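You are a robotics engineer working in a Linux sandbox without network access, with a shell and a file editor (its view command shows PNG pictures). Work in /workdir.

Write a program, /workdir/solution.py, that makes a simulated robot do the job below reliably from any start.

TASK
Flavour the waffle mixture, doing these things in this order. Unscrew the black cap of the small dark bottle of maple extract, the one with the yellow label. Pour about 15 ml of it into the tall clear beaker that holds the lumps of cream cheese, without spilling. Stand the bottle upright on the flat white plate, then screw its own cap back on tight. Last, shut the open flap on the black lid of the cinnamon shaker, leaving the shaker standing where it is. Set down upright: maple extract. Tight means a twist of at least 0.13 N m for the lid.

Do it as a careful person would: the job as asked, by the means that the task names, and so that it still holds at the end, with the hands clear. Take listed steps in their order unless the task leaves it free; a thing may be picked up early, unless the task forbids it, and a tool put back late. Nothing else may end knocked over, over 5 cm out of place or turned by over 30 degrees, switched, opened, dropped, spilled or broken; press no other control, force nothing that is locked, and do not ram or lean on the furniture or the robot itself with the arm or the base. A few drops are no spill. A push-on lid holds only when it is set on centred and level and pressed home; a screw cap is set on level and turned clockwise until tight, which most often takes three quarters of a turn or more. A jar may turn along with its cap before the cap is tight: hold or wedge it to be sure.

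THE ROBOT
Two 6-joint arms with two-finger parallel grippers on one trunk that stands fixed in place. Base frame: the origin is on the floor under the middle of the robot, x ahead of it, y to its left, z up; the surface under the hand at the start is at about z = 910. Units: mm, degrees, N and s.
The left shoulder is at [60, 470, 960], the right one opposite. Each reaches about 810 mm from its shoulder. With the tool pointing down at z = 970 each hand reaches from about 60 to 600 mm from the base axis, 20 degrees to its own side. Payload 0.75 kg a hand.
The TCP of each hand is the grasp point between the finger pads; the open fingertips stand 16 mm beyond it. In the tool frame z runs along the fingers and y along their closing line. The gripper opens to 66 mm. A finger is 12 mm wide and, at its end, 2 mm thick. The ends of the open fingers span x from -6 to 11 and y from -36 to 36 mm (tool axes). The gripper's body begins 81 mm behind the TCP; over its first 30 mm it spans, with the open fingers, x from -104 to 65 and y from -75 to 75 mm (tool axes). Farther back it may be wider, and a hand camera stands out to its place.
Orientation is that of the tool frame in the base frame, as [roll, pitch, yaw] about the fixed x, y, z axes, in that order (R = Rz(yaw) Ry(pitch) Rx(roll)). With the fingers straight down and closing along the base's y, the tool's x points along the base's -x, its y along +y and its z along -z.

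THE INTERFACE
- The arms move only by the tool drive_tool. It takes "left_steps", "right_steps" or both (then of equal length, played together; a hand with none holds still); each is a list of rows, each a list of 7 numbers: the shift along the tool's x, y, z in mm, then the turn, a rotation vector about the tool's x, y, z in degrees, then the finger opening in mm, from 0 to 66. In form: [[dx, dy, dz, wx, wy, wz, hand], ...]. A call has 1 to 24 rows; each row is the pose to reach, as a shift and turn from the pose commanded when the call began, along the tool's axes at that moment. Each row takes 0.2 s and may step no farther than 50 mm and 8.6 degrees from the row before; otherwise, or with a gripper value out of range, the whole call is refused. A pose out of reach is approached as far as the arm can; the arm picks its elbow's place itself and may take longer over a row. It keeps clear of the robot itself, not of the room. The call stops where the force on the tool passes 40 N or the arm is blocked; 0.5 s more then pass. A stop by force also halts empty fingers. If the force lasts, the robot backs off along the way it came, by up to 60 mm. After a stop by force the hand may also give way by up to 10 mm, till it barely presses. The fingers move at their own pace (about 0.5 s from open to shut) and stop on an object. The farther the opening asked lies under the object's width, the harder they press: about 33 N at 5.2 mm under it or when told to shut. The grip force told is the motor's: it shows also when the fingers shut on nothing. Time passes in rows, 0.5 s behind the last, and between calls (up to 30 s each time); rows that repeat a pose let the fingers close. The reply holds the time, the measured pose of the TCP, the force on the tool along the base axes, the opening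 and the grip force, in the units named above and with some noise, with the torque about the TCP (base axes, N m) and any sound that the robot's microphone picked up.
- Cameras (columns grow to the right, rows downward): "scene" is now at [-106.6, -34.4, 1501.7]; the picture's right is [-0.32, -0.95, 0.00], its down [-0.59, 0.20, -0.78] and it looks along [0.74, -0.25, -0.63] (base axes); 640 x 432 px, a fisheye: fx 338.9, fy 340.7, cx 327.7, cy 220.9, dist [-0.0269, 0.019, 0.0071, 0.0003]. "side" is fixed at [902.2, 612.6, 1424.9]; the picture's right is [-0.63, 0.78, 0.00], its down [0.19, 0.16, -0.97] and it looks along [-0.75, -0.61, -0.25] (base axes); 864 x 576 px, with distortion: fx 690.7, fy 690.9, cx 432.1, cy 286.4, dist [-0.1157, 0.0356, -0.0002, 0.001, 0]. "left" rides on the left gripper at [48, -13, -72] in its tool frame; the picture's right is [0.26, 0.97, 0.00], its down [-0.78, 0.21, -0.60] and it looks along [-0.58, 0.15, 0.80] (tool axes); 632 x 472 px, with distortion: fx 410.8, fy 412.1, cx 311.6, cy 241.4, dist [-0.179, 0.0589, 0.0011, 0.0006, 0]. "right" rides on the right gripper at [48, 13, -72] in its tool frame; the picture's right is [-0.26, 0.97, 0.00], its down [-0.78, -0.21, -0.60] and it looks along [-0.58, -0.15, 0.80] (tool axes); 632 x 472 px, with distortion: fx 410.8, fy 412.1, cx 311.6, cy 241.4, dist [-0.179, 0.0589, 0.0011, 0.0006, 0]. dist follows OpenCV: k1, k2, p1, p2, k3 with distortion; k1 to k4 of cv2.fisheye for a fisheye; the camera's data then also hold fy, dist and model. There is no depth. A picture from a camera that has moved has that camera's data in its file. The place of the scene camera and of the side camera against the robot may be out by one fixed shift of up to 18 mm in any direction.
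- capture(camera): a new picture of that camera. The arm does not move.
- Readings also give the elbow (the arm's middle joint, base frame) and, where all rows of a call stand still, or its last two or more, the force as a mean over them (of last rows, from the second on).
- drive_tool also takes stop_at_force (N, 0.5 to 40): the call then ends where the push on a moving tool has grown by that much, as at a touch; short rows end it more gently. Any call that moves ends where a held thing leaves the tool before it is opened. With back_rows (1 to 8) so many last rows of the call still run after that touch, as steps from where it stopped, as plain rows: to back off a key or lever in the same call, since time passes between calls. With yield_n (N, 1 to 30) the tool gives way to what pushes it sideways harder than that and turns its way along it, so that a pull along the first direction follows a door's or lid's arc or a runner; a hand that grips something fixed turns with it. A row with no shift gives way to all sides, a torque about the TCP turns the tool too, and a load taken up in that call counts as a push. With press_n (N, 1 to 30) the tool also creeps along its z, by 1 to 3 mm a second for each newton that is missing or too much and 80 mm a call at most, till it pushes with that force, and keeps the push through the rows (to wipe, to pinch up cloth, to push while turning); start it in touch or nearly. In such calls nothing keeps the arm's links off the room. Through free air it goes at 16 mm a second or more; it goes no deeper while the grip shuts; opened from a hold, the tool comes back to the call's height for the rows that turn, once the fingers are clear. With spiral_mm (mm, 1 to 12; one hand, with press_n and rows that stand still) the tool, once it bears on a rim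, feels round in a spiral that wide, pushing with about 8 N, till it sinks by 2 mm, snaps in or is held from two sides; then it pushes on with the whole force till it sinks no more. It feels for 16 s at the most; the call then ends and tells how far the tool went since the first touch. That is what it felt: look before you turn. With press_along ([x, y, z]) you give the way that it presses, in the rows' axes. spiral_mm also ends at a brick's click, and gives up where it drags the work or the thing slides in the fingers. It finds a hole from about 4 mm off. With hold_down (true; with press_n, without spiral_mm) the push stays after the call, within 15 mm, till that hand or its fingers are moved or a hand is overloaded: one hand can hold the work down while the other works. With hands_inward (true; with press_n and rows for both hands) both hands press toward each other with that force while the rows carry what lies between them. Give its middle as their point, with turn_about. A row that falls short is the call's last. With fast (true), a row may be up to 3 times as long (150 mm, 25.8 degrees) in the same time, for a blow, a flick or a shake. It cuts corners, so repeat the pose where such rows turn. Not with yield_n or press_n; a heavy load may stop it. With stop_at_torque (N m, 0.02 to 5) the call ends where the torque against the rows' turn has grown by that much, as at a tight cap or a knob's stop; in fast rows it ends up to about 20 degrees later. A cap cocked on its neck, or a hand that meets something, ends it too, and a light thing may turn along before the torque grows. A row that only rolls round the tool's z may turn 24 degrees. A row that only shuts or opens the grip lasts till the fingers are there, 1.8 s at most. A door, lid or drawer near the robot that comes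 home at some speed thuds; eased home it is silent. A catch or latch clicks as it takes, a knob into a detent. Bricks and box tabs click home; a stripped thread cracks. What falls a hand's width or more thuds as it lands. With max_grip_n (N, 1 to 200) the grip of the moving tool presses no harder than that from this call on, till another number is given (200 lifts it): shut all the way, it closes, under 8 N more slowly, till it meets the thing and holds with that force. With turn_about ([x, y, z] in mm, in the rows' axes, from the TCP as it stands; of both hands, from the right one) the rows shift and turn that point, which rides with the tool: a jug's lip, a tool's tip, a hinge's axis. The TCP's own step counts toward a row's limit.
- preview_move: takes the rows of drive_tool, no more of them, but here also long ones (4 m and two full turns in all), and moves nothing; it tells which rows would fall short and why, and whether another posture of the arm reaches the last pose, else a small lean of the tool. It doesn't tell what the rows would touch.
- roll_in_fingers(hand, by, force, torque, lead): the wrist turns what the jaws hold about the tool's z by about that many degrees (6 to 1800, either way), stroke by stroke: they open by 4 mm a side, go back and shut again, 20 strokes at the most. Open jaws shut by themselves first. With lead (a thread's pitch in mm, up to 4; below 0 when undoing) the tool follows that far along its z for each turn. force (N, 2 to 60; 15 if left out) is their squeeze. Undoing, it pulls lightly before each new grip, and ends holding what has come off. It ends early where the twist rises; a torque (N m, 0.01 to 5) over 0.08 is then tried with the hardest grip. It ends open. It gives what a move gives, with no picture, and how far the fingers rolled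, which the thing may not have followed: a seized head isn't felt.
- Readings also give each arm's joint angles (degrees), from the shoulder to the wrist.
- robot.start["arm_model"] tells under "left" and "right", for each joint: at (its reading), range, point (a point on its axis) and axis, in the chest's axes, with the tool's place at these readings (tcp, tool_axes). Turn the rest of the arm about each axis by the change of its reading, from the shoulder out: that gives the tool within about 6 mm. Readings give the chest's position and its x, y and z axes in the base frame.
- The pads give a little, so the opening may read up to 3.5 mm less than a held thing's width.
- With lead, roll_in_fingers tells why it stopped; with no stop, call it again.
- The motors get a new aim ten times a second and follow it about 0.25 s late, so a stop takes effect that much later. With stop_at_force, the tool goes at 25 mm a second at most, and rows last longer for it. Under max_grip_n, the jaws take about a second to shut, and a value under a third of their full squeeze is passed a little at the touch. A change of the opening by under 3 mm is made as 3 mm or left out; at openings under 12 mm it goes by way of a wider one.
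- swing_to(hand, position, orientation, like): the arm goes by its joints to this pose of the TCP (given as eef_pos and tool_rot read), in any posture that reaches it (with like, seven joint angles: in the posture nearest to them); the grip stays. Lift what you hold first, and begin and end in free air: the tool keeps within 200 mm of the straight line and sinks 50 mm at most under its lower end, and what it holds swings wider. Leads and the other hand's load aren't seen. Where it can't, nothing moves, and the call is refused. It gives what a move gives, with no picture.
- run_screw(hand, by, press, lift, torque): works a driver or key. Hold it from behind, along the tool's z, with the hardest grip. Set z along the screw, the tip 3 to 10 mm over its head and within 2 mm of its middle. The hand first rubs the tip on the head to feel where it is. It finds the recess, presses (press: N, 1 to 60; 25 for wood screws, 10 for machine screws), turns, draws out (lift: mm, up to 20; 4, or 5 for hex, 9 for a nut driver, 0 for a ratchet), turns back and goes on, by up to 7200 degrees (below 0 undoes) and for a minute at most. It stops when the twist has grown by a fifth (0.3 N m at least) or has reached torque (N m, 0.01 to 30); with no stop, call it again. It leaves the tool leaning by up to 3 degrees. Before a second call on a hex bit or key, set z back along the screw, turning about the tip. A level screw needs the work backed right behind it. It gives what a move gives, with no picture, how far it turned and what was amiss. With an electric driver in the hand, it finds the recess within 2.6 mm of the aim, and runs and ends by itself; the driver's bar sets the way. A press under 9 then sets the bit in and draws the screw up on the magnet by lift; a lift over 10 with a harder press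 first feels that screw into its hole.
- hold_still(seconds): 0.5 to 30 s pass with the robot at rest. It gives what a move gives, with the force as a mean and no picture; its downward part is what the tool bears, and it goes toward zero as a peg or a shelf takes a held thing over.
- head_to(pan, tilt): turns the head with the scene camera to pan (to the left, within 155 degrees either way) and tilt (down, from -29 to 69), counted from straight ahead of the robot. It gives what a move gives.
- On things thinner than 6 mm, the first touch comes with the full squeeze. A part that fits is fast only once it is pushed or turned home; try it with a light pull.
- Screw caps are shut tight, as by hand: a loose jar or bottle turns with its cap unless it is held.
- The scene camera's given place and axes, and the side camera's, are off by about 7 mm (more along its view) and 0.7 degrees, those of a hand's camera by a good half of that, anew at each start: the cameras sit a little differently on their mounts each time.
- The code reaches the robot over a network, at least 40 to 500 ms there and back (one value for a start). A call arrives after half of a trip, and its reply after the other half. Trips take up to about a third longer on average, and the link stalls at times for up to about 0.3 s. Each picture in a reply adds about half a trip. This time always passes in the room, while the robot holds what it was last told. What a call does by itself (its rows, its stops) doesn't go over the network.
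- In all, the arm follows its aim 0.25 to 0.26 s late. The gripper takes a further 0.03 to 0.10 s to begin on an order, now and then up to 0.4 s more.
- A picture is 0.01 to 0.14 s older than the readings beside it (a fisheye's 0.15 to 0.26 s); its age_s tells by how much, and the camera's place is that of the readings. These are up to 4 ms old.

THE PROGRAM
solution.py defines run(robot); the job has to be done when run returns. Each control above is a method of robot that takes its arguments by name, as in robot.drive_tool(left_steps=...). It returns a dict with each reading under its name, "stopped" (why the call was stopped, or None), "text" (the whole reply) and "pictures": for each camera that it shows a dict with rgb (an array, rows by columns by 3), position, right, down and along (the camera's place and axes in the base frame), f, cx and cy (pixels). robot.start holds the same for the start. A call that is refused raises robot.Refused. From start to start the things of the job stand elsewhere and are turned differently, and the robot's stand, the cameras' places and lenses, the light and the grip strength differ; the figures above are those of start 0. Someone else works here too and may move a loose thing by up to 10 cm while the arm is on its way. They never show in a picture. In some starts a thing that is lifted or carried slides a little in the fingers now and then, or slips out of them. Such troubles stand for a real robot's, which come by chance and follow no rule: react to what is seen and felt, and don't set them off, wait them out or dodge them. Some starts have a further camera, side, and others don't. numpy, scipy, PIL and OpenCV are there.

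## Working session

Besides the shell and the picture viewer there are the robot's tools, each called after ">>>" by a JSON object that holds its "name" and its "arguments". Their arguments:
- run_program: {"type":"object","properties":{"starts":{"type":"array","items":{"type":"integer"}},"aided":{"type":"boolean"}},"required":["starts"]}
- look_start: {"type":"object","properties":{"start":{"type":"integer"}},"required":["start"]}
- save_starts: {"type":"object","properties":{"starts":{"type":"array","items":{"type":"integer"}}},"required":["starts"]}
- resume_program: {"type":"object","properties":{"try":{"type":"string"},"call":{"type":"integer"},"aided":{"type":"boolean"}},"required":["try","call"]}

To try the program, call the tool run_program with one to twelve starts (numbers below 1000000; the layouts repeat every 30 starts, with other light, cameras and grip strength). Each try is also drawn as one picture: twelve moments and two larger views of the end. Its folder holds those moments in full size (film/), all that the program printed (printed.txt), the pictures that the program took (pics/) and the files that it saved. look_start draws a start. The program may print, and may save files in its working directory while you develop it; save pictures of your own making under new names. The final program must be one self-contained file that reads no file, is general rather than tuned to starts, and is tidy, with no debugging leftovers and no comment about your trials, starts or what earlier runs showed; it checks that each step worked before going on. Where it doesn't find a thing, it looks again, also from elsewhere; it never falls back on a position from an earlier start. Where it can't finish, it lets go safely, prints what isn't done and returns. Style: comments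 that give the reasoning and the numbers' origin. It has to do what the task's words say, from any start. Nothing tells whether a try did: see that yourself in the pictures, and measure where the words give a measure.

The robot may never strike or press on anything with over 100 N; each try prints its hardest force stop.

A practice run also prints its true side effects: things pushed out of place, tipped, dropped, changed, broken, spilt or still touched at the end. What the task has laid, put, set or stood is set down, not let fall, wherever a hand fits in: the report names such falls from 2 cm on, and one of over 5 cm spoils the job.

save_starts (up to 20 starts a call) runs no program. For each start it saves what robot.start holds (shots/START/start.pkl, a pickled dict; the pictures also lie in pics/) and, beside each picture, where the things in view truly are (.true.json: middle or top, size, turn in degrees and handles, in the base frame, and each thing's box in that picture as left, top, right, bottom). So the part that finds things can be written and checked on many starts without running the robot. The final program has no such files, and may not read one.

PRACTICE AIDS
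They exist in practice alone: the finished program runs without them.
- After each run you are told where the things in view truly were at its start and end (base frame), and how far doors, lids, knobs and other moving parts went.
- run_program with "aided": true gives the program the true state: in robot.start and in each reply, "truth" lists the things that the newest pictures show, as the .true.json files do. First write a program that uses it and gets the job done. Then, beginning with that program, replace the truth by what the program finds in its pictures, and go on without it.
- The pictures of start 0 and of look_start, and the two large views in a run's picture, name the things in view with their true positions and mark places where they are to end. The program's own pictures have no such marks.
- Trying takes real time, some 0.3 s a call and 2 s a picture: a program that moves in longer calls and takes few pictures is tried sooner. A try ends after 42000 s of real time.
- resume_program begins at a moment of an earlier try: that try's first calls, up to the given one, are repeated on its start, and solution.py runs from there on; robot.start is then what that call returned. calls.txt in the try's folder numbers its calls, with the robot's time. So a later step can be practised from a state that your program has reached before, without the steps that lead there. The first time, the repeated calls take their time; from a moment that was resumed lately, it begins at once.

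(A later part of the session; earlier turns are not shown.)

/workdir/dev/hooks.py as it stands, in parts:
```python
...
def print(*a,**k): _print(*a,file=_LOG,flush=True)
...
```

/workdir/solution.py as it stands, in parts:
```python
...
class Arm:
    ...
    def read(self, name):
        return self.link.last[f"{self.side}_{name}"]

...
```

View /workdir/m1.png

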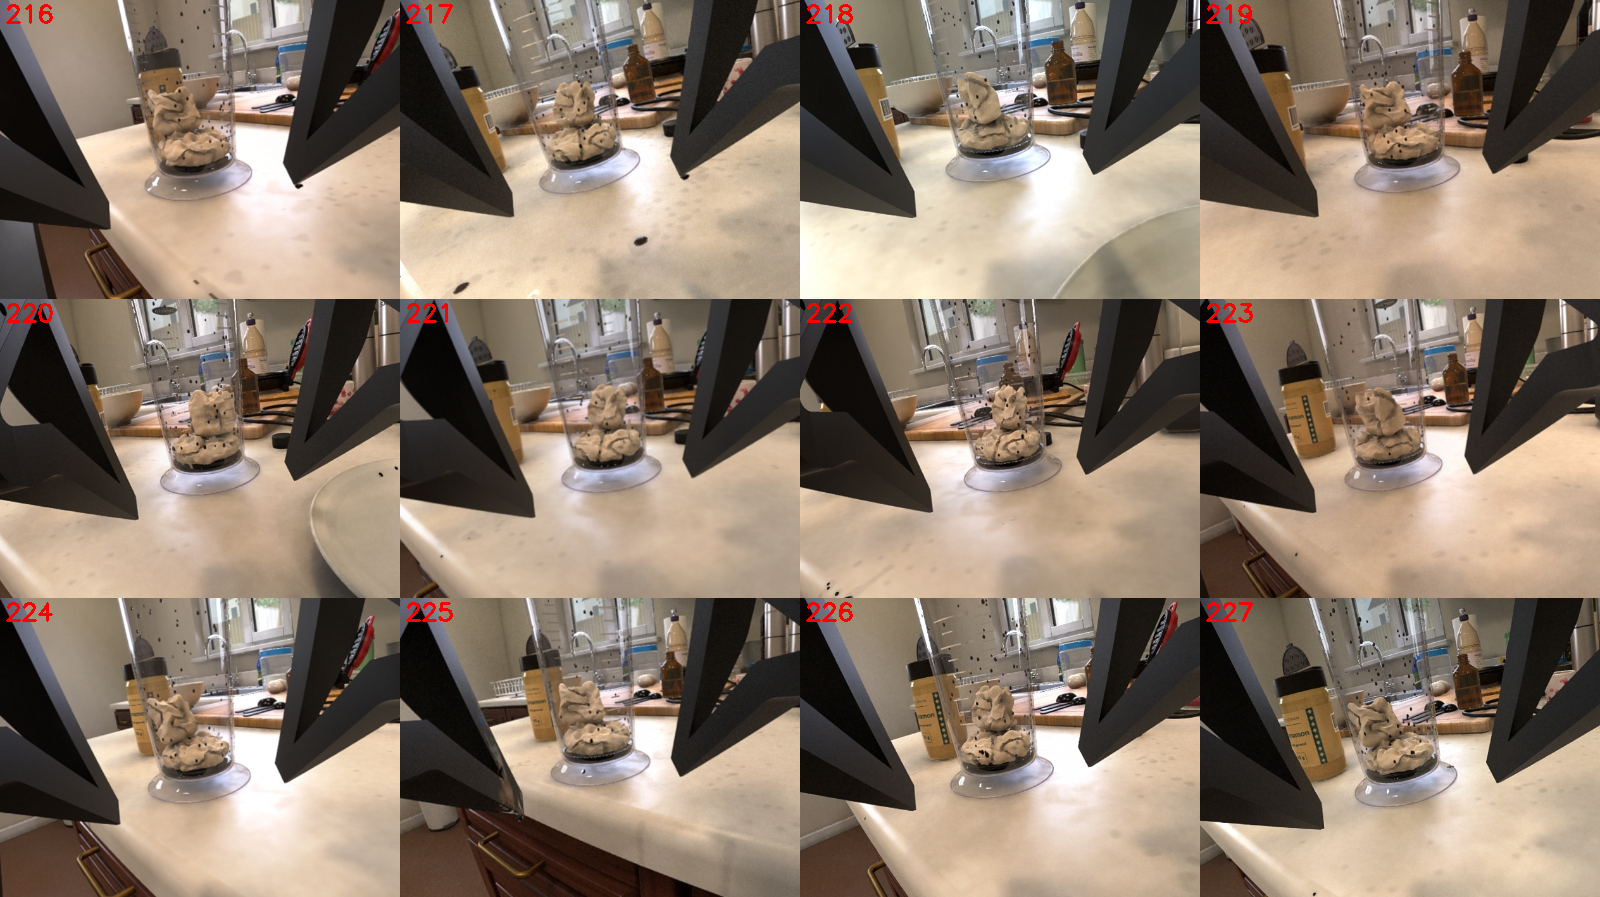

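```bash
cd /workdir && cmp solution.py final_104.py && echo same && wc -l solution.py && python3 -c "import ast;ast.parse(open('solution.py').read());print('parses')" && grep -nE "open\(|pickle|truth|imwrite|\.save\(" solution.py; ls -d */ | tail -30
```

```text
same
1877 solution.py
parses
__pycache__/
dev/
pics/
runs/
shots/
src/
src_bak_0100/
src_bak_0140/
src_bak_0400/
src_bak_0700/
src_bak_1030/
src_bak_1400/
src_bak_1530/
src_bak_1620/
src_bak_1845/
src_bak_1900/
src_bak_2100/
src_bak_2230/
start0/
```

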